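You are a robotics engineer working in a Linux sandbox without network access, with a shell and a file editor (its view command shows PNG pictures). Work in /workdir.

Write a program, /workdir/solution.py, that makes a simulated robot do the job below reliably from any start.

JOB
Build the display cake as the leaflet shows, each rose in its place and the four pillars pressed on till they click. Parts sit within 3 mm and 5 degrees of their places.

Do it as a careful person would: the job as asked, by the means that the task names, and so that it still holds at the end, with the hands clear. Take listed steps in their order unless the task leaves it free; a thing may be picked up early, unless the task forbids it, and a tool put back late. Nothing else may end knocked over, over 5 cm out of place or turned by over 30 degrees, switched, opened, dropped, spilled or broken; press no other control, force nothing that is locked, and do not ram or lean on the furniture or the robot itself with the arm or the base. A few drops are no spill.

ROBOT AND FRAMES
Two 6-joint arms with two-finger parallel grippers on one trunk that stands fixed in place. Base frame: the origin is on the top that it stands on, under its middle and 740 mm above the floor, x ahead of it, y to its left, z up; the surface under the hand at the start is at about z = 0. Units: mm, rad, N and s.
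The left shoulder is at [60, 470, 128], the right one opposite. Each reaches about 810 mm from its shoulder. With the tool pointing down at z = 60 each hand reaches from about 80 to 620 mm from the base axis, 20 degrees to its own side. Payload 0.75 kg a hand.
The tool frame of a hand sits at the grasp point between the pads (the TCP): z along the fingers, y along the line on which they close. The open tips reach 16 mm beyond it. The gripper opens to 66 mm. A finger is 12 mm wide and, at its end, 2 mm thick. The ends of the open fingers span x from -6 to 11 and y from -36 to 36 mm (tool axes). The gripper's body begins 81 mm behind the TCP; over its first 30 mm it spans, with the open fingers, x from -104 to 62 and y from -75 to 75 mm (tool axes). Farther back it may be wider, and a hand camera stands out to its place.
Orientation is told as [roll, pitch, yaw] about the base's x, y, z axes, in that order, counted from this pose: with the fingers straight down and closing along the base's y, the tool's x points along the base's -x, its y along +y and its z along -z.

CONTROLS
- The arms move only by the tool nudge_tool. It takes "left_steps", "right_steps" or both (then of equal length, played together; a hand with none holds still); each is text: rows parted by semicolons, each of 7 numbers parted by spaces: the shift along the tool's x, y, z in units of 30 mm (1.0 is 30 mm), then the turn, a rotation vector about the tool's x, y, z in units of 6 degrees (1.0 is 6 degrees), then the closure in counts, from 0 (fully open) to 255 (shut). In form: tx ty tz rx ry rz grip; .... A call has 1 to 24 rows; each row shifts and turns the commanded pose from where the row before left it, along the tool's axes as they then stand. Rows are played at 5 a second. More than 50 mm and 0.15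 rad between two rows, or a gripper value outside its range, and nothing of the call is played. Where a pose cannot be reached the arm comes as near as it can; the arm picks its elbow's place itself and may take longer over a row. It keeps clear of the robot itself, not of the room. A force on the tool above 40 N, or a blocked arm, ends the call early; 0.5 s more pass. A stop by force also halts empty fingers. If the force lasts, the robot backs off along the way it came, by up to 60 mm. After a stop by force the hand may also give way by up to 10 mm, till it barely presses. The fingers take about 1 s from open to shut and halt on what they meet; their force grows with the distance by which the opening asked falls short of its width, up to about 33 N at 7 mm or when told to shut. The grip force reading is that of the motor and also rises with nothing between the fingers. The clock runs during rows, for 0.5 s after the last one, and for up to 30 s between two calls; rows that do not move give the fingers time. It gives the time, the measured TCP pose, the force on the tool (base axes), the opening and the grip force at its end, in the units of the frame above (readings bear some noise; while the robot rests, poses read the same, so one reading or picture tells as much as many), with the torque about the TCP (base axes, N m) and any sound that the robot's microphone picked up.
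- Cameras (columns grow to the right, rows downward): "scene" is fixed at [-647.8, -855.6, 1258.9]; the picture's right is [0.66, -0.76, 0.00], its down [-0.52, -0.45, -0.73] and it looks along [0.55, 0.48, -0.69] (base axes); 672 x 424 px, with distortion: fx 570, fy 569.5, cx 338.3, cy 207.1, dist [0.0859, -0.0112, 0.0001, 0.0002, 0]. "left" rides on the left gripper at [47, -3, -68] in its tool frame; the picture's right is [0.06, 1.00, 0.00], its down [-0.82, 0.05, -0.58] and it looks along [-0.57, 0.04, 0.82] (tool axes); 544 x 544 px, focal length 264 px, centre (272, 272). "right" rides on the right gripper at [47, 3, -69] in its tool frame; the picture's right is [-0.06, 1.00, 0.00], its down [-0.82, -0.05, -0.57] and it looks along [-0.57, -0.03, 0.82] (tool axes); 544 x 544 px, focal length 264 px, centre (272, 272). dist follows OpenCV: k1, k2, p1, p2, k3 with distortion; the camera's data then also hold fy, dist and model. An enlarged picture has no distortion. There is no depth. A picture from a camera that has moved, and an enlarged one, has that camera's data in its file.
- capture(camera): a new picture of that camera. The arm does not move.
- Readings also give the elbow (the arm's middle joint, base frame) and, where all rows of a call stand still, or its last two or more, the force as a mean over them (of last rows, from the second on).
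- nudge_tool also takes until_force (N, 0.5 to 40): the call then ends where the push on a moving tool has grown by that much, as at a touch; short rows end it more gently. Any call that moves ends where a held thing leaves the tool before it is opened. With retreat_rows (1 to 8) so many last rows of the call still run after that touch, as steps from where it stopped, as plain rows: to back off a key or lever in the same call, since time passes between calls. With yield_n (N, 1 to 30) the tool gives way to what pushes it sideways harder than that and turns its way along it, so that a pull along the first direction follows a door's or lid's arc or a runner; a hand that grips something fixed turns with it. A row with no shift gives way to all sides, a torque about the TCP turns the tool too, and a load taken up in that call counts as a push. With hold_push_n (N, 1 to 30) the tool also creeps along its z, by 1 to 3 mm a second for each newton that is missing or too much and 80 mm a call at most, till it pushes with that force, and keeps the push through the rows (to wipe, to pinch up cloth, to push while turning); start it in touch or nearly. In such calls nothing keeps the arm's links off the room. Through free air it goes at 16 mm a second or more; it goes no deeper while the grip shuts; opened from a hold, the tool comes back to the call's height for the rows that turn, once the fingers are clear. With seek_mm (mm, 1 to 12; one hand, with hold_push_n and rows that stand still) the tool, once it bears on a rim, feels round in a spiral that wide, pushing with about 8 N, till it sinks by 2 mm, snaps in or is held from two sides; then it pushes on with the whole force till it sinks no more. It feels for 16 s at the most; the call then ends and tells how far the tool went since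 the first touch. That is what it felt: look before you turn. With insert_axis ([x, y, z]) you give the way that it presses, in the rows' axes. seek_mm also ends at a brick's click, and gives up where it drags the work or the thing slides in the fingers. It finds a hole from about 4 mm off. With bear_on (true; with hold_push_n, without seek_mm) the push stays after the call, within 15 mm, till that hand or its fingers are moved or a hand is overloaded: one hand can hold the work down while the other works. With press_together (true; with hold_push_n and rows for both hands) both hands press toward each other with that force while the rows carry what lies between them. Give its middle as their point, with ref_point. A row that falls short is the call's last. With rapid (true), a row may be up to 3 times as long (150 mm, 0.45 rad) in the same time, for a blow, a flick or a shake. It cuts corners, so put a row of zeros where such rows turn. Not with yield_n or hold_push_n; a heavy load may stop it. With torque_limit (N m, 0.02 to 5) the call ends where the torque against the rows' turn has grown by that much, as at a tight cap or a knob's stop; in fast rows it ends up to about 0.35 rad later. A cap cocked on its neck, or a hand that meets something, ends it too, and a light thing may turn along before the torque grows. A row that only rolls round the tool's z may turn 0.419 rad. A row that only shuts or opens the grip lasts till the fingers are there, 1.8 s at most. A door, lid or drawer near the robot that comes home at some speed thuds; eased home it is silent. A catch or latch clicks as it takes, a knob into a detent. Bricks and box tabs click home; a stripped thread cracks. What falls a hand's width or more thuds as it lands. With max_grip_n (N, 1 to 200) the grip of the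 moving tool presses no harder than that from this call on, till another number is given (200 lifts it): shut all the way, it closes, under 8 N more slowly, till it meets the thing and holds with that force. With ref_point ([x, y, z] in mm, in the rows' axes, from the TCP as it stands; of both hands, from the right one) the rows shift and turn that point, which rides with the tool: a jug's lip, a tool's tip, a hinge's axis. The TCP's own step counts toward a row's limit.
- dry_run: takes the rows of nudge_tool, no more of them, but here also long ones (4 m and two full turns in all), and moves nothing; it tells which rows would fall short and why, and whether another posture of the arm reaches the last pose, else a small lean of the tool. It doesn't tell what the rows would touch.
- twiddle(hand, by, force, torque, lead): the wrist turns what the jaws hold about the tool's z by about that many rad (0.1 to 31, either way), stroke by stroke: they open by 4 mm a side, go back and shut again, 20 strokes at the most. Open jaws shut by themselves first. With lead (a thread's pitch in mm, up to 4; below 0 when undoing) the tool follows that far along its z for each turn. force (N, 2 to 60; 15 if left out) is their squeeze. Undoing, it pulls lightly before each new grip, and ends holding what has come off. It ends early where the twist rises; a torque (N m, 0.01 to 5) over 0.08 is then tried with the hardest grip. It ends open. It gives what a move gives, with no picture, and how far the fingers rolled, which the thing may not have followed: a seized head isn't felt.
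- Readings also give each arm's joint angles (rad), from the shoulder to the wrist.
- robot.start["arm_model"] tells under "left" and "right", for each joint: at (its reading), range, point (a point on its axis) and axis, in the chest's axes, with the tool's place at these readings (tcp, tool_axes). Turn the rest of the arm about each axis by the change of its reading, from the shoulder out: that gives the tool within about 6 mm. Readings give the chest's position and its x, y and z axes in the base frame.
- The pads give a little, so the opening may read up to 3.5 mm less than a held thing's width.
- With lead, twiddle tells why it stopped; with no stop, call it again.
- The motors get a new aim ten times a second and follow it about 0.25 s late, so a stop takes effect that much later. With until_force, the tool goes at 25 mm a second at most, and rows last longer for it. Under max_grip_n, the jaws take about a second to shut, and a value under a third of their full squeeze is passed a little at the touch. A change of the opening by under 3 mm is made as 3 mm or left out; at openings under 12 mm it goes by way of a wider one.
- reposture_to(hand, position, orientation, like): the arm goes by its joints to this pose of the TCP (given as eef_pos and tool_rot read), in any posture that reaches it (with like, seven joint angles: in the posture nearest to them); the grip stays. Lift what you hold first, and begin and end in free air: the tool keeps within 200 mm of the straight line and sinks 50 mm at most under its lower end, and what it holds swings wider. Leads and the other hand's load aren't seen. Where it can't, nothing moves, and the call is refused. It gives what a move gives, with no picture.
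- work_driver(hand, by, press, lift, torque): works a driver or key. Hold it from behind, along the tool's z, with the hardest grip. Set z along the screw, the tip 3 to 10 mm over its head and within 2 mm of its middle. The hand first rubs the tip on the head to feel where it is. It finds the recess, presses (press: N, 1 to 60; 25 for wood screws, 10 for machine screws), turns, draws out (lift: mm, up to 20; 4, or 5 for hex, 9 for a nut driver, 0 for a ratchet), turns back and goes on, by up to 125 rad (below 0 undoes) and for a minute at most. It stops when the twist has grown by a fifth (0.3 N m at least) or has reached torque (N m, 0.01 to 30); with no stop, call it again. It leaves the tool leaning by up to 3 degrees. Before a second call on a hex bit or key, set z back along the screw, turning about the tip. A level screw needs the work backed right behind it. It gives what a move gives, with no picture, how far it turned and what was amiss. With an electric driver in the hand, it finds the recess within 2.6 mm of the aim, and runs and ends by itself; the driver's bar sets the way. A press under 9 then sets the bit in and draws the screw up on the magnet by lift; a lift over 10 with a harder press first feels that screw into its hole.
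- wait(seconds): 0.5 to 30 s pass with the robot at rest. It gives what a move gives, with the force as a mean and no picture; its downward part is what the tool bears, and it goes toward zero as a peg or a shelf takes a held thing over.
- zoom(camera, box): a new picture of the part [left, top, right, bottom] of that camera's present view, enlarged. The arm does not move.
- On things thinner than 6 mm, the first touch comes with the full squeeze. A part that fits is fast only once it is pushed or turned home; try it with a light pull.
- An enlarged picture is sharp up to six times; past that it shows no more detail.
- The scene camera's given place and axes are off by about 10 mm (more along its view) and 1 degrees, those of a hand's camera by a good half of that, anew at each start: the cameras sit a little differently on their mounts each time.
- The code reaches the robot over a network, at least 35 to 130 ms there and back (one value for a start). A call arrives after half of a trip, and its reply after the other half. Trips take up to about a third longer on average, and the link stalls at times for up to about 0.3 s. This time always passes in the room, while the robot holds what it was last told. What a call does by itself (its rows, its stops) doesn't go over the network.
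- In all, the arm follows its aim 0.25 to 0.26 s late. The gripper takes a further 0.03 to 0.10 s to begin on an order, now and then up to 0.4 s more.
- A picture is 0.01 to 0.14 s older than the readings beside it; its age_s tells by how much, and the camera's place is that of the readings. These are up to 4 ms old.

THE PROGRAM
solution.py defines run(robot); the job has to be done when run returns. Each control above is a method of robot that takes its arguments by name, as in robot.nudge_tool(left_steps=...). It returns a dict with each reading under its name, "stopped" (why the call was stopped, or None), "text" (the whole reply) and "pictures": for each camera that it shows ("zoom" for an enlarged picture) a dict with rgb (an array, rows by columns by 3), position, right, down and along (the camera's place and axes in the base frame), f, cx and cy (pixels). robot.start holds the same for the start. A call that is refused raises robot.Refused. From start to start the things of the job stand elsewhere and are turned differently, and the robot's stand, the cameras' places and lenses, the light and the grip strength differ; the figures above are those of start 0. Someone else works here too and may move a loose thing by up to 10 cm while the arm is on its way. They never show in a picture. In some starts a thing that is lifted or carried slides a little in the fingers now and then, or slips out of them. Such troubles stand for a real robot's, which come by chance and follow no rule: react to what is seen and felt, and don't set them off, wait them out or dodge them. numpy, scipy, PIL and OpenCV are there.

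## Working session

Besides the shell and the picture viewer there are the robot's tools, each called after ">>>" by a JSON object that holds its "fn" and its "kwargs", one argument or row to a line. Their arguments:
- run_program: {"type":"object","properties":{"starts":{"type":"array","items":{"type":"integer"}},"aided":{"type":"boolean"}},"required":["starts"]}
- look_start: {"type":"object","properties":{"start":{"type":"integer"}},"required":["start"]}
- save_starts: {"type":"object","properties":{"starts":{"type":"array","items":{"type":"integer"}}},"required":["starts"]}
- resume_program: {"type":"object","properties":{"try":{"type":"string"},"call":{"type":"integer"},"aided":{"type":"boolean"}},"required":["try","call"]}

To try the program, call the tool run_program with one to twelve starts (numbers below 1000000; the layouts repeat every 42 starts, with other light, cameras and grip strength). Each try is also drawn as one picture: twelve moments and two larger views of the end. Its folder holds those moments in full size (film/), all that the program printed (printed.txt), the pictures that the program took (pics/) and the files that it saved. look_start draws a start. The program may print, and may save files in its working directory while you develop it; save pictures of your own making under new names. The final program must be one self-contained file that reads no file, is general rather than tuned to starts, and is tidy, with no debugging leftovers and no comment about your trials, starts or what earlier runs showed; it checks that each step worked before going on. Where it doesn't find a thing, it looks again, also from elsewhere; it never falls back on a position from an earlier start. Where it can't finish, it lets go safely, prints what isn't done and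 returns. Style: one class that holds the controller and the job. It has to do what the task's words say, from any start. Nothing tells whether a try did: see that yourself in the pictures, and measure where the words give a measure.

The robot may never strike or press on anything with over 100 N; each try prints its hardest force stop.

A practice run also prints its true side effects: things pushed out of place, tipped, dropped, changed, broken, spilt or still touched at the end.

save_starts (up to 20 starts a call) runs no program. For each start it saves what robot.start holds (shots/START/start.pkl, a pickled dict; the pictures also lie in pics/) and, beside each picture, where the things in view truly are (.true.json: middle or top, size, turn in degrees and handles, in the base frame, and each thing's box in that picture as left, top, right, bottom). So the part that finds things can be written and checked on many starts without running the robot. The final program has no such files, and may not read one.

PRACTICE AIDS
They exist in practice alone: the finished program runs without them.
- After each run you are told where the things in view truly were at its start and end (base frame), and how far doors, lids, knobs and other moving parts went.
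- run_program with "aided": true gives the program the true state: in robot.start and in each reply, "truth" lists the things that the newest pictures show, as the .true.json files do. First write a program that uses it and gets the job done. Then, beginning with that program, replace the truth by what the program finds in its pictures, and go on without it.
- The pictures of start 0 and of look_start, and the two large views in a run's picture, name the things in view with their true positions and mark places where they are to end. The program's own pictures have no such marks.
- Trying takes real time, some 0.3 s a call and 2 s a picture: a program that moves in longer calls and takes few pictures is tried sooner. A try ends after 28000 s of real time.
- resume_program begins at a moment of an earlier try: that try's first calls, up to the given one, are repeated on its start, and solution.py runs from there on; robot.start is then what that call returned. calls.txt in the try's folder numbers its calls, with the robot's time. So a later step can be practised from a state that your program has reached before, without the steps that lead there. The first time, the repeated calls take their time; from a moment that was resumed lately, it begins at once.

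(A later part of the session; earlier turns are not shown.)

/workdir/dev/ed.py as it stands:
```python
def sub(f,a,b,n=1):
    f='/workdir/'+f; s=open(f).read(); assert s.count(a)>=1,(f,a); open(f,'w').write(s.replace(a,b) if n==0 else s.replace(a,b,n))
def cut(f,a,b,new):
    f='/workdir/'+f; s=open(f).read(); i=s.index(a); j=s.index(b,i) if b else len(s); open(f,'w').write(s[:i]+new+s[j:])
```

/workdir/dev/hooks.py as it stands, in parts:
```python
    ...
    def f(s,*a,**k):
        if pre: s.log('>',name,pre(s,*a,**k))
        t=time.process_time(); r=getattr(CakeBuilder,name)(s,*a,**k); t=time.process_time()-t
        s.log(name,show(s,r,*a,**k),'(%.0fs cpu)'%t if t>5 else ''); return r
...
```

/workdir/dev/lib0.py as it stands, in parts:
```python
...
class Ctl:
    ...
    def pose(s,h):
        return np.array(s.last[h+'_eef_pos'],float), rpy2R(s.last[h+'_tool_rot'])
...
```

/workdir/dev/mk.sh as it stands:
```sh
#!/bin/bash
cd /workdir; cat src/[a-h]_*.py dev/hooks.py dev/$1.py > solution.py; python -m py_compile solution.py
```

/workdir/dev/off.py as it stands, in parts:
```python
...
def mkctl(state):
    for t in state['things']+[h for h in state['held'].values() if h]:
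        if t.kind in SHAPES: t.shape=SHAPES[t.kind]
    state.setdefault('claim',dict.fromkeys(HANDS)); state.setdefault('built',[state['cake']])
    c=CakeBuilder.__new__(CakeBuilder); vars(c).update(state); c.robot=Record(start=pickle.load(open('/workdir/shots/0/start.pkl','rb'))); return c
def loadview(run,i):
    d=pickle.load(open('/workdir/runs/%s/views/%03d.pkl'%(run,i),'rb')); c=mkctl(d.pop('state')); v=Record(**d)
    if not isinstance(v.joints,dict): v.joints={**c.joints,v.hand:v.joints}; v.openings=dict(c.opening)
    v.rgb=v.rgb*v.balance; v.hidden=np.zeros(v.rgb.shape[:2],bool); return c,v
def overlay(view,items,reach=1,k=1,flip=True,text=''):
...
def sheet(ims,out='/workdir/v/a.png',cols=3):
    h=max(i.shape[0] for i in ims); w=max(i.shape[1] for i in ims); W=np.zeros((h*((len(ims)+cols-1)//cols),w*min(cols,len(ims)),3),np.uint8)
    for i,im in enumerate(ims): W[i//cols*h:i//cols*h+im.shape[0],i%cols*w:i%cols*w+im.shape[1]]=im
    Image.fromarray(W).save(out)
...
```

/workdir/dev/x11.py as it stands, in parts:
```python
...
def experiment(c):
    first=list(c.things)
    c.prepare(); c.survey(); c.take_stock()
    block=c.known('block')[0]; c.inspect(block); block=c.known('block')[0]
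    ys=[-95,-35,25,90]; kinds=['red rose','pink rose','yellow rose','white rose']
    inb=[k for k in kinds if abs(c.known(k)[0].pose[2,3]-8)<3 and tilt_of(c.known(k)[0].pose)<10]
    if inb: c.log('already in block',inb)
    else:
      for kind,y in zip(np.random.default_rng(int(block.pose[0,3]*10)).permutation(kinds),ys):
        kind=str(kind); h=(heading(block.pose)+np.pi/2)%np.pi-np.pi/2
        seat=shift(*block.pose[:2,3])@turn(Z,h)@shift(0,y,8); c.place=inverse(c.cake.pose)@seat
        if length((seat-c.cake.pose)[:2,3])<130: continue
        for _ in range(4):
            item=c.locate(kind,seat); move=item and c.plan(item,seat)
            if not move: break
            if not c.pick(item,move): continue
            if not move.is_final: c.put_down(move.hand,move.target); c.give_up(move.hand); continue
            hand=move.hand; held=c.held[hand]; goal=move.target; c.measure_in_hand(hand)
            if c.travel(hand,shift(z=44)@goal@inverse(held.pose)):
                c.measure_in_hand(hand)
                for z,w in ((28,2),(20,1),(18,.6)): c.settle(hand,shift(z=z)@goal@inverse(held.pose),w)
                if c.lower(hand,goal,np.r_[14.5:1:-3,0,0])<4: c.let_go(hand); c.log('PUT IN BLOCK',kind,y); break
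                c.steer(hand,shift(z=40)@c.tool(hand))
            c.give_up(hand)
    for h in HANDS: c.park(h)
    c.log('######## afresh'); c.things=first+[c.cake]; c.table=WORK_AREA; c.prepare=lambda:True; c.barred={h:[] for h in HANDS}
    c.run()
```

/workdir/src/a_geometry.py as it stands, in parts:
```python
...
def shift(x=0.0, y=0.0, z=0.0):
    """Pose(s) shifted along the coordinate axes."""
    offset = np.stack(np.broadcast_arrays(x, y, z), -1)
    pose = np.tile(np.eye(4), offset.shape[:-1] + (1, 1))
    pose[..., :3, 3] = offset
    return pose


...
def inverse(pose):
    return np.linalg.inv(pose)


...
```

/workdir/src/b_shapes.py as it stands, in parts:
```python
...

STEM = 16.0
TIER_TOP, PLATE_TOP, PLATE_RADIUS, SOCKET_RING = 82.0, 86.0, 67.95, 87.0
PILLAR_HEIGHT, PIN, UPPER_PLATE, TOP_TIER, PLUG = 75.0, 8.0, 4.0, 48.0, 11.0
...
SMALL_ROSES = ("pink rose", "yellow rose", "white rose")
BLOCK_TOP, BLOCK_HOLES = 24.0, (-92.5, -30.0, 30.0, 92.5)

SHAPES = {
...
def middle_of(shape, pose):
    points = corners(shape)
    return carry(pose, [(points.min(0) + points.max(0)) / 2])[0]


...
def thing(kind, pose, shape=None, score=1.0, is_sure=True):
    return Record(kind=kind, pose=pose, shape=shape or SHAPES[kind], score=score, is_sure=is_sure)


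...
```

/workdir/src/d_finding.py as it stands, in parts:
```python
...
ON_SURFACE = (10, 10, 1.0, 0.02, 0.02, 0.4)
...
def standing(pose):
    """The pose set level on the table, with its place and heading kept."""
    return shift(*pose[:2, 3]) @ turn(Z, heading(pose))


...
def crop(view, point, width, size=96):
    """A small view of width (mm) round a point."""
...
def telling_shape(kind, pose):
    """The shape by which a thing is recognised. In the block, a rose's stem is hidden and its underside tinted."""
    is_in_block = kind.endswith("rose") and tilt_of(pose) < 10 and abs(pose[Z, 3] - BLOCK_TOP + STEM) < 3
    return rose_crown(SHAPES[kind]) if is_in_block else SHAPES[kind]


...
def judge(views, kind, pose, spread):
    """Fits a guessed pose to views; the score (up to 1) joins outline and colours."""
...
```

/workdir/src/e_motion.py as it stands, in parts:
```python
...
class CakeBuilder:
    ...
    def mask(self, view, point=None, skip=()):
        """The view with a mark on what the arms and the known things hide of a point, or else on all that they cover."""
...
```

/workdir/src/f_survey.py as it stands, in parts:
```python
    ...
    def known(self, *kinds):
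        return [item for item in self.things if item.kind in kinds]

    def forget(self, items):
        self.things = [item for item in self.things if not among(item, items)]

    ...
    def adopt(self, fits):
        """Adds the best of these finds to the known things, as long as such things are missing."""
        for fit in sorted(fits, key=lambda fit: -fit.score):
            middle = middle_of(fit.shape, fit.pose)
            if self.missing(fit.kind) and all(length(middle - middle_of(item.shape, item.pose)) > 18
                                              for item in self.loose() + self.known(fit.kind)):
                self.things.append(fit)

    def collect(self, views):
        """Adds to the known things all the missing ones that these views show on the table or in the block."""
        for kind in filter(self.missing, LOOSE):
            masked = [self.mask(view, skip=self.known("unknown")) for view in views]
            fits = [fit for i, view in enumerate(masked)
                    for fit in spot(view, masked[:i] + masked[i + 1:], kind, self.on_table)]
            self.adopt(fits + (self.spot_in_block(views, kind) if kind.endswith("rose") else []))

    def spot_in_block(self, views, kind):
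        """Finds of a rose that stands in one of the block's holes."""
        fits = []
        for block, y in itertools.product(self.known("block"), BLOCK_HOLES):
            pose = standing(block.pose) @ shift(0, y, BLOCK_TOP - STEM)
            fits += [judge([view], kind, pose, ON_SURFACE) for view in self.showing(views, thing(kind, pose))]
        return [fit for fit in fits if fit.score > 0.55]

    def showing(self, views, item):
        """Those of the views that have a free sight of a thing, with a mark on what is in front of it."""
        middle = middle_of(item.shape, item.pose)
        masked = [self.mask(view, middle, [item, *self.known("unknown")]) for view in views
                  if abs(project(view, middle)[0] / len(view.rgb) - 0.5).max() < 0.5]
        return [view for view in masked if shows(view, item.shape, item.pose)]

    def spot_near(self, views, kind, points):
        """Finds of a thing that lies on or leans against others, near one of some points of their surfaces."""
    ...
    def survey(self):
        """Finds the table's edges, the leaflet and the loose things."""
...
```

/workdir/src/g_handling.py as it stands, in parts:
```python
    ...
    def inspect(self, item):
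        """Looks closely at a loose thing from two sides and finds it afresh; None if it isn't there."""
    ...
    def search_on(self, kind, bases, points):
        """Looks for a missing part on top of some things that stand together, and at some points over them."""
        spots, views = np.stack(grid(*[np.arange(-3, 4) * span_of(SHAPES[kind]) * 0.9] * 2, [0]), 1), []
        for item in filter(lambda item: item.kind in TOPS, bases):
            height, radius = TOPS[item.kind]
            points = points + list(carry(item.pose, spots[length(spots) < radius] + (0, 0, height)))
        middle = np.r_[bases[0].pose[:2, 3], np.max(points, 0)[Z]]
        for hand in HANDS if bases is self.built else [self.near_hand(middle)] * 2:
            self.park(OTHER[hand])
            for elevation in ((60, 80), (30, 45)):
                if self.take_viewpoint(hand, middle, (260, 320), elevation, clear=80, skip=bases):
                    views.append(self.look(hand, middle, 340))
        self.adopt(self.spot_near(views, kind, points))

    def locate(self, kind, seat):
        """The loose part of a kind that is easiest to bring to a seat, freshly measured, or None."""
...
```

>>> {"fn": "run_program", "kwargs": {
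  "starts": [20,24,70,71,68,49]
}}

```text
start 20: the program crashed; ended at 257 s after 119 calls; force stops 0; side effects: none; picture: runs/031_start20/film.png
truly, at the start (base frame, mm): bottom tier middle [300.0, 0.0, 49.0], turned -90.0 degrees; red paste rose middle [493.0, 279.0, 18.0], turned 162.0 degrees; pink paste rose middle [113.0, 146.0, 18.0], turned 50.0 degrees; yellow paste rose middle [95.0, 256.0, 18.0], turned 89.0 degrees; white paste rose middle [280.0, 264.0, 26.0], turned -90.0 degrees; upper plate middle [343.0, -217.0, 17.0], turned -93.0 degrees; top tier middle [381.0, 218.0, 24.0], turned -98.0 degrees; heart topper middle [578.0, 211.0, 31.0], turned 160.0 degrees; cake pillar middle [207.0, -212.0, 11.0], turned 75.0 degrees; cake pillar middle [120.0, -293.0, 11.0], turned 15.0 degrees; cake pillar middle [300.0, -402.0, 11.0], turned -69.0 degrees; cake pillar middle [368.0, -389.0, 11.0], turned 65.0 degrees; flower block middle [280.0, 299.0, 12.0], turned -90.0 degrees; display cake leaflet middle [569.0, -271.0, 133.0], turned -91.0 degrees
truly, at the end (base frame, mm): bottom tier middle [300.0, 0.0, 49.0], turned -90.0 degrees; red paste rose middle [493.0, 279.0, 18.0], turned 162.0 degrees; pink paste rose middle [113.0, 146.0, 18.0], turned 50.0 degrees; yellow paste rose middle [95.0, 256.0, 18.0], turned 89.0 degrees; white paste rose middle [280.0, 264.0, 26.0], turned -90.0 degrees; upper plate middle [343.0, -217.0, 17.0], turned -93.0 degrees; top tier middle [381.0, 218.0, 24.0], turned -98.0 degrees; heart topper middle [578.0, 211.0, 31.0], turned 160.0 degrees; cake pillar middle [207.0, -212.0, 11.0], turned 75.0 degrees; cake pillar middle [120.0, -293.0, 11.0], turned 15.0 degrees; cake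 pillar middle [300.0, -402.0, 11.0], turned -69.0 degrees; cake pillar middle [368.0, -389.0, 11.0], turned 65.0 degrees; flower block middle [280.0, 299.0, 12.0], turned -90.0 degrees; display cake leaflet middle [569.0, -271.0, 133.0], turned -91.0 degrees
6, in survey
    r=super().survey(); s.log('survey',r,s.table.ravel()); s.report_things(); s.save('survey'); return r
  File "solution.py", line 1321, in survey
    views.append(self.overview(hand, x, -SIDE[hand] * y))
                 ~~~~~~~~~~~~~^^^^^^^^^^^^^^^^^^^^^^^^^^
  File "solution.py", line 1251, in overview
    return self.look(hand)
           ~~~~~~~~~^^^^^^
  File "solution.py", line 1931, in look
    pickle.dump(d,open('views/%03d.pkl'%v.id,'wb')); return v
    ~~~~~~~~~~~^^^^^^^^^^^^^^^^^^^^^^^^^^^^^^^^^^^^
AttributeError: Can't get local object 'experiment.<locals>.<lambda>'

Traceback (most recent call last):
  File "solution.py", line 2005, in run
    c.log('real time',time.time()-c.t0,'cpu',time.process_time()); pickle.dump(c.trace,open('trace.pkl','wb')); c.save('end')
                                                                                                                ~~~~~~^^^^^^^
  File "solution.py", line 1935, in save
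    def save(s,name): pickle.dump((s.state(),{'pictures':s.state()['lens']}),open(name+'.pkl','wb')); s.log('SAVED',name)
                      ~~~~~~~~~~~^^^^^^^^^^^^^^^^^^^^^^^^^^^^^^^^^^^^^^^^^^^^^^^^^^^^^^^^^^^^^^^^^^^
AttributeError: Can't get local object 'experiment.<locals>.<lambda>'

start 24: the program crashed; ended at 247 s after 121 calls; force stops 0; side effects: none; picture: runs/031_start24/film.png
truly, at the start (base frame, mm): bottom tier middle [300.0, 0.0, 49.0], turned -90.0 degrees; red paste rose middle [390.0, 426.0, 22.0], turned 21.0 degrees; pink paste rose middle [481.0, 320.0, 18.0], turned 72.0 degrees; yellow paste rose middle [196.0, 175.0, 18.0], turned 160.0 degrees; white paste rose middle [270.0, 240.0, 26.0], turned -90.0 degrees; upper plate middle [373.0, -228.0, 17.0], turned -94.0 degrees; top tier middle [421.0, 200.0, 24.0], turned -97.0 degrees; heart topper middle [347.0, 370.0, 31.0], turned -76.0 degrees; cake pillar middle [82.0, -69.0, 11.0], turned -103.0 degrees; cake pillar middle [113.0, -192.0, 11.0], turned -136.0 degrees; cake pillar middle [231.0, -344.0, 11.0], turned 161.0 degrees; flower block middle [270.0, 275.0, 12.0], turned -90.0 degrees; display cake leaflet middle [564.0, -179.0, 133.0], turned -88.0 degrees
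truly, at the end (base frame, mm): bottom tier middle [300.0, 0.0, 49.0], turned -90.0 degrees; red paste rose middle [390.0, 426.0, 22.0], turned 21.0 degrees; pink paste rose middle [481.0, 320.0, 18.0], turned 72.0 degrees; yellow paste rose middle [196.0, 175.0, 18.0], turned 160.0 degrees; white paste rose middle [270.0, 240.0, 26.0], turned -90.0 degrees; upper plate middle [373.0, -228.0, 17.0], turned -94.0 degrees; top tier middle [421.0, 200.0, 24.0], turned -97.0 degrees; heart topper middle [347.0, 370.0, 31.0], turned -76.0 degrees; cake pillar middle [82.0, -69.0, 11.0], turned -103.0 degrees; cake pillar middle [113.0, -192.0, 11.0], turned -136.0 degrees; cake pillar middle [231.0, -344.0, 11.0], turned 161.0 degrees; cake pillar middle [195.0, -237.0, 11.0], turned 60.0 degrees; flower block middle [270.0, 275.0, 12.0], turned -90.0 degrees; display cake leaflet middle [564.0, -179.0, 133.0], turned -88.0 degrees
6, in survey
    r=super().survey(); s.log('survey',r,s.table.ravel()); s.report_things(); s.save('survey'); return r
  File "solution.py", line 1321, in survey
    views.append(self.overview(hand, x, -SIDE[hand] * y))
                 ~~~~~~~~~~~~~^^^^^^^^^^^^^^^^^^^^^^^^^^
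  File "solution.py", line 1251, in overview
    return self.look(hand)
           ~~~~~~~~~^^^^^^
  File "solution.py", line 1931, in look
    pickle.dump(d,open('views/%03d.pkl'%v.id,'wb')); return v
    ~~~~~~~~~~~^^^^^^^^^^^^^^^^^^^^^^^^^^^^^^^^^^^^
AttributeError: Can't get local object 'experiment.<locals>.<lambda>'

Traceback (most recent call last):
  File "solution.py", line 2005, in run
    c.log('real time',time.time()-c.t0,'cpu',time.process_time()); pickle.dump(c.trace,open('trace.pkl','wb')); c.save('end')
                                                                                                                ~~~~~~^^^^^^^
  File "solution.py", line 1935, in save
    def save(s,name): pickle.dump((s.state(),{'pictures':s.state()['lens']}),open(name+'.pkl','wb')); s.log('SAVED',name)
                      ~~~~~~~~~~~^^^^^^^^^^^^^^^^^^^^^^^^^^^^^^^^^^^^^^^^^^^^^^^^^^^^^^^^^^^^^^^^^^^
AttributeError: Can't get local object 'experiment.<locals>.<lambda>'

start 70: the program ran to its end; ended at 248 s after 113 calls; force stops 0; side effects: none; picture: runs/031_start70/film.png
truly, at the start (base frame, mm): bottom tier middle [361.0, 12.0, 49.0], turned -12.0 degrees; red paste rose middle [464.0, 350.0, 18.0], turned 39.0 degrees; pink paste rose middle [525.0, 325.0, 18.0], turned 179.0 degrees; yellow paste rose middle [397.0, 486.0, 18.0], turned 23.0 degrees; white paste rose middle [159.0, 123.0, 18.0], turned -8.0 degrees; upper plate middle [431.0, -217.0, 17.0], turned 180.0 degrees; top tier middle [437.0, 257.0, 24.0], turned -98.0 degrees; heart topper middle [113.0, 260.0, 31.0], turned -73.0 degrees; cake pillar middle [157.0, -250.0, 11.0], turned -85.0 degrees; cake pillar middle [283.0, -242.0, 11.0], turned -100.0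 degrees; cake pillar middle [256.0, -370.0, 11.0], turned 158.0 degrees; cake pillar middle [397.0, -325.0, 11.0], turned -170.0 degrees; flower block middle [320.0, 325.0, 12.0], turned -90.0 degrees; display cake leaflet middle [631.0, -187.0, 133.0], turned -91.0 degrees
truly, at the end (base frame, mm): bottom tier middle [361.0, 12.0, 49.0], turned -12.0 degrees; red paste rose middle [464.0, 350.0, 18.0], turned 39.0 degrees; pink paste rose middle [525.0, 325.0, 18.0], turned 179.0 degrees; yellow paste rose middle [397.0, 486.0, 18.0], turned 23.0 degrees; white paste rose middle [159.0, 123.0, 18.0], turned -8.0 degrees; upper plate middle [431.0, -217.0, 17.0], turned 180.0 degrees; top tier middle [437.0, 257.0, 24.0], turned -98.0 degrees; heart topper middle [113.0, 260.0, 31.0], turned -73.0 degrees; cake pillar middle [157.0, -250.0, 11.0], turned -85.0 degrees; cake pillar middle [283.0, -242.0, 11.0], turned -100.0 degrees; cake pillar middle [256.0, -370.0, 11.0], turned 158.0 degrees; cake pillar middle [397.0, -325.0, 11.0], turned -170.0 degrees; flower block middle [320.0, 325.0, 12.0], turned -90.0 degrees; display cake leaflet middle [631.0, -187.0, 133.0], turned -91.0 degrees
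Traceback (most recent call last):
  File "solution.py", line 2003, in run
    try: experiment(c)
         ~~~~~~~~~~^^^
  File "solution.py", line 2012, in experiment
    inb=[k for k in kinds if abs(c.known(k)[0].pose[2,3]-8)<3 and tilt_of(c.known(k)[0].pose)<10]
                                 ~~~~~~~~~~^^^
IndexError: list index out of range

start 71: the program crashed; ended at 552 s after 342 calls; force stops 0; side effects: none; picture: runs/031_start71/film.png
truly, at the start (base frame, mm): bottom tier middle [317.0, 7.0, 49.0], turned -87.0 degrees; red paste rose middle [371.0, 407.0, 18.0], turned 157.0 degrees; pink paste rose middle [140.0, 145.0, 18.0], turned -43.0 degrees; yellow paste rose middle [543.0, 79.0, 18.0], turned -96.0 degrees; white paste rose middle [351.0, 481.0, 18.0], turned 63.0 degrees; upper plate middle [365.0, -225.0, 17.0], turned -76.0 degrees; top tier middle [568.0, 240.0, 24.0], turned 42.0 degrees; heart topper middle [388.0, 248.0, 31.0], turned -138.0 degrees; cake pillar middle [96.0, -122.0, 11.0], turned -25.0 degrees; cake pillar middle [80.0, -277.0, 11.0], turned -13.0 degrees; cake pillar middle [233.0, -440.0, 11.0], turned 40.0 degrees; cake pillar middle [221.0, -232.0, 11.0], turned 115.0 degrees; flower block middle [270.0, 275.0, 12.0], turned -90.0 degrees; display cake leaflet middle [572.0, -254.0, 133.0], turned -87.0 degrees
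truly, at the end (base frame, mm): bottom tier middle [317.0, 7.0, 49.0], turned -87.0 degrees; red paste rose middle [271.0, 239.0, 30.0], turned 30.0 degrees; pink paste rose middle [271.0, 365.0, 26.0], turned -3.0 degrees; yellow paste rose middle [271.0, 180.0, 26.0], turned 117.0 degrees; white paste rose middle [271.0, 300.0, 26.0], turned -165.0 degrees; upper plate middle [365.0, -225.0, 17.0], turned -76.0 degrees; top tier middle [568.0, 240.0, 24.0], turned 42.0 degrees; heart topper middle [388.0, 248.0, 31.0], turned -138.0 degrees; cake pillar middle [96.0, -122.0, 11.0], turned -25.0 degrees; cake pillar middle [80.0, -277.0, 11.0], turned -13.0 degrees; cake pillar middle [233.0, -440.0, 11.0], turned 40.0 degrees; cake pillar middle [221.0, -232.0, 11.0], turned 115.0 degrees; flower block middle [270.0, 275.0, 12.0], turned -90.0 degrees; display cake leaflet middle [572.0, -254.0, 133.0], turned -87.0 degrees
6, in survey
    r=super().survey(); s.log('survey',r,s.table.ravel()); s.report_things(); s.save('survey'); return r
  File "solution.py", line 1321, in survey
    views.append(self.overview(hand, x, -SIDE[hand] * y))
                 ~~~~~~~~~~~~~^^^^^^^^^^^^^^^^^^^^^^^^^^
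  File "solution.py", line 1251, in overview
    return self.look(hand)
           ~~~~~~~~~^^^^^^
  File "solution.py", line 1931, in look
    pickle.dump(d,open('views/%03d.pkl'%v.id,'wb')); return v
    ~~~~~~~~~~~^^^^^^^^^^^^^^^^^^^^^^^^^^^^^^^^^^^^
AttributeError: Can't get local object 'experiment.<locals>.<lambda>'

Traceback (most recent call last):
  File "solution.py", line 2005, in run
    c.log('real time',time.time()-c.t0,'cpu',time.process_time()); pickle.dump(c.trace,open('trace.pkl','wb')); c.save('end')
                                                                                                                ~~~~~~^^^^^^^
  File "solution.py", line 1935, in save
    def save(s,name): pickle.dump((s.state(),{'pictures':s.state()['lens']}),open(name+'.pkl','wb')); s.log('SAVED',name)
                      ~~~~~~~~~~~^^^^^^^^^^^^^^^^^^^^^^^^^^^^^^^^^^^^^^^^^^^^^^^^^^^^^^^^^^^^^^^^^^^
AttributeError: Can't get local object 'experiment.<locals>.<lambda>'

start 68: the program crashed; ended at 536 s after 321 calls; force stops 0; side effects: none; picture: runs/031_start68/film.png
truly, at the start (base frame, mm): bottom tier middle [300.0, 0.0, 49.0], turned -90.0 degrees; red paste rose middle [164.0, 254.0, 18.0], turned 91.0 degrees; pink paste rose middle [526.0, 196.0, 18.0], turned 60.0 degrees; yellow paste rose middle [471.0, 322.0, 18.0], turned 49.0 degrees; white paste rose middle [214.0, 416.0, 18.0], turned 37.0 degrees; upper plate middle [375.0, -215.0, 17.0], turned -90.0 degrees; top tier middle [400.0, 201.0, 24.0], turned -87.0 degrees; heart topper middle [361.0, 312.0, 31.0], turned -1.0 degrees; cake pillar middle [267.0, -269.0, 11.0], turned -96.0 degrees; cake pillar middle [297.0, -369.0, 11.0], turned -27.0 degrees; cake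 pillar middle [264.0, -166.0, 11.0], turned 164.0 degrees; cake pillar middle [163.0, -232.0, 11.0], turned -75.0 degrees; flower block middle [270.0, 275.0, 12.0], turned -90.0 degrees; display cake leaflet middle [559.0, -312.0, 133.0], turned -91.0 degrees
truly, at the end (base frame, mm): bottom tier middle [300.0, 0.0, 49.0], turned -90.0 degrees; red paste rose middle [271.0, 180.0, 30.0], turned 45.0 degrees; pink paste rose middle [271.0, 366.0, 26.0], turned -11.0 degrees; yellow paste rose middle [271.0, 240.0, 26.0], turned 51.0 degrees; white paste rose middle [270.0, 300.0, 26.0], turned -166.0 degrees; upper plate middle [375.0, -215.0, 17.0], turned -90.0 degrees; top tier middle [400.0, 201.0, 24.0], turned -87.0 degrees; heart topper middle [361.0, 312.0, 31.0], turned -1.0 degrees; cake pillar middle [267.0, -269.0, 11.0], turned -96.0 degrees; cake pillar middle [297.0, -369.0, 11.0], turned -27.0 degrees; cake pillar middle [264.0, -166.0, 11.0], turned 164.0 degrees; cake pillar middle [163.0, -232.0, 11.0], turned -75.0 degrees; flower block middle [271.0, 275.0, 12.0], turned -90.0 degrees; display cake leaflet middle [559.0, -312.0, 133.0], turned -91.0 degrees
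6, in survey
    r=super().survey(); s.log('survey',r,s.table.ravel()); s.report_things(); s.save('survey'); return r
  File "solution.py", line 1321, in survey
    views.append(self.overview(hand, x, -SIDE[hand] * y))
                 ~~~~~~~~~~~~~^^^^^^^^^^^^^^^^^^^^^^^^^^
  File "solution.py", line 1251, in overview
    return self.look(hand)
           ~~~~~~~~~^^^^^^
  File "solution.py", line 1931, in look
    pickle.dump(d,open('views/%03d.pkl'%v.id,'wb')); return v
    ~~~~~~~~~~~^^^^^^^^^^^^^^^^^^^^^^^^^^^^^^^^^^^^
AttributeError: Can't get local object 'experiment.<locals>.<lambda>'

Traceback (most recent call last):
  File "solution.py", line 2005, in run
    c.log('real time',time.time()-c.t0,'cpu',time.process_time()); pickle.dump(c.trace,open('trace.pkl','wb')); c.save('end')
                                                                                                                ~~~~~~^^^^^^^
  File "solution.py", line 1935, in save
    def save(s,name): pickle.dump((s.state(),{'pictures':s.state()['lens']}),open(name+'.pkl','wb')); s.log('SAVED',name)
                      ~~~~~~~~~~~^^^^^^^^^^^^^^^^^^^^^^^^^^^^^^^^^^^^^^^^^^^^^^^^^^^^^^^^^^^^^^^^^^^
AttributeError: Can't get local object 'experiment.<locals>.<lambda>'

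start 49: the program crashed; ended at 1042 s after 751 calls; force stops 0; side effects: none; picture: runs/031_start49/film.png
truly, at the start (base frame, mm): bottom tier middle [323.0, -1.0, 49.0], turned -87.0 degrees; red paste rose middle [254.0, 246.0, 18.0], turned 24.0 degrees; pink paste rose middle [592.0, 191.0, 18.0], turned 115.0 degrees; yellow paste rose middle [519.0, 259.0, 18.0], turned 8.0 degrees; white paste rose middle [507.0, 361.0, 18.0], turned 66.0 degrees; upper plate middle [415.0, -238.0, 17.0], turned -104.0 degrees; top tier middle [422.0, 239.0, 24.0], turned 13.0 degrees; heart topper middle [508.0, 65.0, 31.0], turned -46.0 degrees; cake pillar middle [201.0, -168.0, 11.0], turned -14.0 degrees; cake pillar middle [309.0, -380.0, 11.0], turned -156.0 degrees; cake pillar middle [221.0, -246.0, 11.0], turned -164.0 degrees; cake pillar middle [464.0, -394.0, 11.0], turned -13.0 degrees; flower block middle [320.0, 275.0, 12.0], turned -90.0 degrees; display cake leaflet middle [623.0, -275.0, 133.0], turned -92.0 degrees
truly, at the end (base frame, mm): bottom tier middle [323.0, -1.0, 49.0], turned -87.0 degrees; red paste rose middle [320.0, 309.0, 46.0], turned 116.0 degrees; pink paste rose middle [320.0, 248.0, 42.0], turned -104.0 degrees; yellow paste rose middle [393.0, 404.0, 13.0], turned -130.0 degrees; white paste rose middle [320.0, 375.0, 42.0], turned 61.0 degrees; upper plate middle [415.0, -238.0, 17.0], turned -104.0 degrees; top tier middle [422.0, 239.0, 24.0], turned 13.0 degrees; heart topper middle [508.0, 65.0, 31.0], turned -46.0 degrees; cake pillar middle [201.0, -168.0, 11.0], turned -14.0 degrees; cake pillar middle [309.0, -380.0, 11.0], turned -156.0 degrees; cake pillar middle [221.0, -246.0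, 11.0], turned -164.0 degrees; cake pillar middle [464.0, -394.0, 11.0], turned -13.0 degrees; flower block middle [321.0, 275.0, 12.0], turned -90.0 degrees; display cake leaflet middle [623.0, -275.0, 133.0], turned -92.0 degrees
6, in survey
    r=super().survey(); s.log('survey',r,s.table.ravel()); s.report_things(); s.save('survey'); return r
  File "solution.py", line 1321, in survey
    views.append(self.overview(hand, x, -SIDE[hand] * y))
                 ~~~~~~~~~~~~~^^^^^^^^^^^^^^^^^^^^^^^^^^
  File "solution.py", line 1251, in overview
    return self.look(hand)
           ~~~~~~~~~^^^^^^
  File "solution.py", line 1931, in look
    pickle.dump(d,open('views/%03d.pkl'%v.id,'wb')); return v
    ~~~~~~~~~~~^^^^^^^^^^^^^^^^^^^^^^^^^^^^^^^^^^^^
AttributeError: Can't get local object 'experiment.<locals>.<lambda>'

Traceback (most recent call last):
  File "solution.py", line 2005, in run
    c.log('real time',time.time()-c.t0,'cpu',time.process_time()); pickle.dump(c.trace,open('trace.pkl','wb')); c.save('end')
                                                                                                                ~~~~~~^^^^^^^
  File "solution.py", line 1935, in save
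    def save(s,name): pickle.dump((s.state(),{'pictures':s.state()['lens']}),open(name+'.pkl','wb')); s.log('SAVED',name)
                      ~~~~~~~~~~~^^^^^^^^^^^^^^^^^^^^^^^^^^^^^^^^^^^^^^^^^^^^^^^^^^^^^^^^^^^^^^^^^^^
AttributeError: Can't get local object 'experiment.<locals>.<lambda>'
```

```bash
cd /workdir && cut -c1-170 runs/031_start70/log.txt | sed -n 6,40p; echo; cut -c1-170 runs/031_start49/log.txt | sed -n 6,34p
```

```text
[107 209 v31] survey True [ -65. -575.  725.  675.]
[107 209 v31]    leaflet [ 708. -190.   79.] [ 533.2 -187.6   -0.2] tilt 27.0 az -1 head -0.9
[107 209 v31]    block [318. 323.  12.] [318.  323.6  -0.5] tilt 2.2 az -11 head 0.0
[107 209 v31]    upper plate [ 430. -219.   18.] [ 430.4 -218.7    0.5] tilt 0.3 az 62 head 4.8
[107 209 v31]    top tier [435. 255.  24.] [435.3 255.1   0.3] tilt 0.2 az -168 head 7.8
[107 209 v31]    topper [111. 259.  32.] [111.5 259.2   1.5] tilt 0.2 az -86 head 17.4
[107 209 v31]    pillar [ 255. -372.   12.] [ 290.2 -385.7   13.4] tilt 91.5 az 158 head -21.9
[107 209 v31]    pillar [ 157. -252.   12.] [ 153.5 -214.8   12.8] tilt 91.0 az -85 head 93.8
[107 209 v31]    pillar [ 396. -327.   12.] [ 433.2 -320.7   13.1] tilt 91.1 az -170 head 9.2
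[107 209 v31]    pillar [ 283. -244.   12.] [ 288.7 -207.    12.6] tilt 91.0 az -99 head 80.9
[107 209 v31]    red rose [463. 349.  19.] [448.9 365.2  19.4] tilt 90.3 az -50 head 130.3
[107 209 v31]    pink rose [524. 323.  18.] [524.4 323.3  -0.1] tilt 0.2 az 46 head 4.0
[107 209 v31]    yellow rose [396. 485.  18.] [396.3 484.5   0. ] tilt 0.0 az 121 head 3.3
[107 209 v31]    white rose [158. 121.  18.] [158.3 121.5   0.3] tilt 0.2 az -1 head -4.4
[107 209 v31] SAVED survey
[113 247 v33]   lost white rose [157.6 120.9   0.3] tilt 0.1 az -22 head -4.1
[113 247 v33]   found block [318.4 323.6  -0. ] tilt 0.7 az 0 head -0.0
[113 247 v33] inspect [318.4 323.6  -0. ] tilt 0.7 az 0 head -0.0 
[113 247 v33] Traceback (most recent call last):
  File "solution.py", line 2003, in run
    try: experiment(c)
         ~~~~~~~~~~^^^
  File "solution.py", line 2012, in experiment
    inb=[k for k in kinds if abs(c.known(k)[0].pose[2,3]-8)<3 and tilt_of(c.known(k)[0].pose)<10]
                                 ~~~~~~~~~~^^^
IndexError: list index out of range

[113 247 v33] real time 239.03287625312805 cpu 58.553990368
[113 247 v33] SAVED end

[105 176 v31] survey True [ -65. -625.  725.  625.]
[105 176 v31]    leaflet [ 706. -277.   79.] [ 530.4 -273.    -0.2] tilt 27.0 az -1 head -1.5
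[105 176 v31]    block [321. 275.  12.] [321.5 274.7   0.4] tilt 0.1 az -169 head 0.2
[105 176 v31]    upper plate [ 418. -238.   17.] [ 418.3 -237.7    0.2] tilt 0.1 az 60 head 2.6
[105 176 v31]    top tier [424. 239.  24.] [424.  239.   -0.3] tilt 0.2 az 66 head -3.0
[105 176 v31]    topper [511.  65.  31.] [511.1  64.9  -0.3] tilt 0.3 az -5 head 44.9
[105 176 v31]    pillar [ 312. -380.   13.] [ 345.9 -364.9   12.9] tilt 90.5 az -156 head 26.8
[105 176 v31]    pillar [ 467. -394.   12.] [ 430.9 -386.    12.6] tilt 91.4 az -13 head 166.7
[105 176 v31]    pillar [ 224. -246.   12.] [ 259.8 -235.7   13. ] tilt 91.0 az -164 head 15.6
[105 176 v31]    pillar [ 204. -169.   12.] [ 167.2 -160.1   13. ] tilt 91.2 az -14 head 165.4
[105 176 v31]    red rose [255. 246.  19.] [246.3 265.2  19.5] tilt 90.0 az -65 head 131.7
[105 176 v31]    pink rose [594. 192.  18.] [594.4 192.1  -0. ] tilt 0.0 az 105 head 2.1
[105 176 v31]    yellow rose [521. 259.  18.] [520.6 259.4  -0. ] tilt 0.0 az -105 head -5.7
[105 176 v31]    white rose [523. 371.  12.] [535.2 380.    1.8] tilt 55.1 az -144 head -143.5
[105 176 v31] SAVED survey
[112 204 v33]   found white rose [508.6 361.6   0.6] tilt 0.1 az -98 head -5.2
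[112 204 v33] inspect [508.6 361.6   0.6] tilt 0.1 az -98 head -5.2 
[120 215 v35]   found block [321.7 284.2  -0.5] tilt 0.2 az -57 head 0.2
[120 215 v35] inspect [321.7 284.2  -0.5] tilt 0.2 az -57 head 0.2 
[127 224 v37]   found yellow rose [520.7 259.    0.6] tilt 0.4 az -110 head -4.3
[127 224 v37] inspect [520.7 259.    0.6] tilt 0.4 az -110 head -4.3 
[129 227 v37] plan ('left', True, 28.0, 44.0, 1.5, 'grip', '[ 1.5  5.6 38.9] tilt 140.0 az -105 head 75.0', 'target', '[322.  189.2   8. ] tilt 0.0 az -109 head 15.2') 
[139 239 v38] pick (True, 26.6, 8.1) 
[141 240 v39] in hand True 0.89 moved [-1.  -1.3 -0.1 -1.8  0.2  0.8] open 26.6
[146 247 v40] in hand True 0.94 moved [ 0.6  1.5  0.3  2.1 -0.9 -0.3] open 26.6
[156 256 v40] lower (16.5, array([ 0.6, -1.1, 16.5, -0.4, -0.2,  0.1]), array([-0.3,  0.7,  7.8])) 
[157 257 v40] GIVE UP left 26.6
[157 257 v40] > put_down [122.3 326.3  15.5] tilt 90.0 az -60 head 30.0
[159 258 v41] in hand True 0.86 moved [-0.1  0.1 -0.1  0.6  0.2  0.1] open 26.6
```

```bash
cd /workdir && cat > /tmp/e.py <<'E'
exec(open('/workdir/dev/ed.py').read())
sub('src/b_shapes.py','''BLOCK_TOP, BLOCK_HOLES = 24.0, (-92.5, -30.0, 30.0, 92.5)
''','')
sub('src/b_shapes.py','STEM = 16.0\n','STEM, BLOCK_TOP = 16.0, 24.0\n')
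sub('src/f_survey.py','''stands in one of the block's holes."""''','''stands in one of the holes along the block's middle line."""''')
sub('src/f_survey.py','self.known("block"), BLOCK_HOLES)','self.known("block"), np.linspace(-100, 100, 17))')
sub('dev/x11.py','c.prepare=lambda:True;','Dev.prepare=lambda s:True;')
sub('dev/x11.py',"block=c.known('block')[0]; c.inspect(block); block=c.known('block')[0]","block=c.known('block')[0]")
E
python /tmp/e.py; cat > dev/t76.py <<'E'
exec(open('/workdir/dev/off.py').read())
for run in sys.argv[1:]:
    sv=pickle.load(open(f'/workdir/runs/{run}/survey.pkl','rb'))[0]; cal=pickle.load(open(f'/workdir/runs/{run}/cal.pkl','rb'))[0]
    views=[loadview(run,i)[1] for i in range(cal['nv'],sv['nv'])]; c=mkctl(sv); c.forget(c.known('red rose',*SMALL_ROSES)); t=time.time()
    print(run,[(k,[(np.round(f.pose[:3,3]).tolist(),round(float(f.score),2)) for f in sorted(c.spot_in_block(views,k),key=lambda f:-f.score)[:2]]) for k in ('red rose',)+SMALL_ROSES],'%.0fs'%(time.time()-t))
E
python dev/t76.py $(cd runs; ls -d 029_* 027_*) | sed "s/('[a-z]* rose', \[\]),\? \?//g"; dev/mk.sh x11
```

```text
027_start42 [('white rose', [([264.0, 265.0, 8.0], 0.56)])] 11s
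027_start43 [] 10s
027_start44 [] 8s
027_start45 [] 7s
027_start46 [] 8s
027_start47 [] 6s
027_start48 [] 9s
027_start49 [] 9s
027_start50 [] 9s
027_start51 [] 9s
027_start52 [] 9s
027_start53 [] 7s
029_start20 [('white rose', [([281.0, 264.0, 8.0], 0.67), ([281.0, 263.0, 8.0], 0.64)])] 7s
029_start21 [] 8s
029_start22 [] 8s
029_start23 [] 10s
029_start24 [('white rose', [([274.0, 242.0, 8.0], 0.86), ([274.0, 243.0, 8.0], 0.86)])] 7s
029_start25 [] 6s
029_start26 [] 8s
029_start27 [] 7s
029_start28 [] 7s
029_start29 [] 9s
029_start57 [('white rose', [([210.0, 224.0, 8.0], 0.66), ([210.0, 249.0, 8.0], 0.57)])] 8s
```

```bash
cd /workdir && cat > dev/t77.py <<'E'
exec(open('/workdir/dev/off.py').read())
ims=[]
for run in sys.argv[1:]:
    sv=pickle.load(open(f'/workdir/runs/{run}/survey.pkl','rb'))[0]; cal=pickle.load(open(f'/workdir/runs/{run}/cal.pkl','rb'))[0]
    c=mkctl(sv); c.forget(c.known('red rose',*SMALL_ROSES))
    for i in range(cal['nv'],sv['nv']+60):
        v=loadview(run,i)[1]
        for f in sorted(c.spot_in_block([v],'white rose'),key=lambda f:-f.score)[:1]:
            m=c.mask(v,middle_of(f.shape,f.pose)); big=crop(m,middle_of(f.shape,f.pose),100,250)
            ims.append(overlay(big,[(telling_shape(f.kind,f.pose),f.pose)],reach=.7,text='%s %d %.2f'%(run[-2:],i,f.score)))
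sheet(ims[:12],cols=6); print(len(ims))
E
python dev/t77.py 027_start42 029_start57 027_start47
```

```text
2
```

View /workdir/v/a.png

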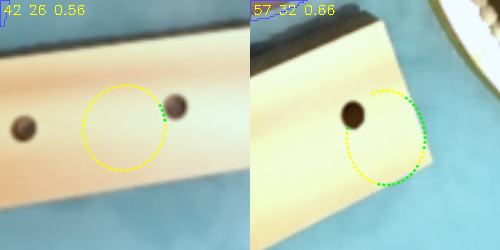

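```bash
cd /workdir && cat > /tmp/e.py <<'E'
exec(open('/workdir/dev/ed.py').read())
s=open('src/f_survey.py').read()
a=s.index('    def spot_in_block'); b=s.index('    def showing')
s=s[:a]+'''    def spot_in_block(self, views, kind):
        """Finds of a rose that stands in one of the holes along the block's middle line."""
        fits = []
        for block in self.known("block") if kind.endswith("rose") else ():
            for pose in standing(block.pose) @ shift(0, np.linspace(-100, 100, 17), BLOCK_TOP - STEM):
                tried = [judge([view], kind, pose, ON_SURFACE) for view in self.showing(views, thing(kind, pose))]
                fits += [fit for fit in tried if fit.score > 0.6 and abs((inverse(pose) @ fit.pose)[X, 3]) < 5]
        return fits

'''+s[b:]
open('src/f_survey.py','w').write(s)
sub('src/f_survey.py','fits + (self.spot_in_block(views, kind) if kind.endswith("rose") else []))','fits + self.spot_in_block(views, kind))')
sub('src/g_handling.py','''        self.adopt(self.spot_near(views, kind, points))

    def locate''','''        self.adopt(self.spot_in_block(views, kind) or self.spot_near(views, kind, points))

    def locate''')
E
python /tmp/e.py; python dev/t76.py 029_start{20,24,57} 027_start42 | sed "s/('[a-z]* rose', \[\]),\? \?//g"; dev/mk.sh x11
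```

```text
029_start20 [('white rose', [([281.0, 264.0, 8.0], 0.67), ([281.0, 263.0, 8.0], 0.64)])] 7s
029_start24 [('white rose', [([274.0, 242.0, 8.0], 0.86), ([274.0, 243.0, 8.0], 0.86)])] 6s
029_start57 [] 7s
027_start42 [] 8s
```

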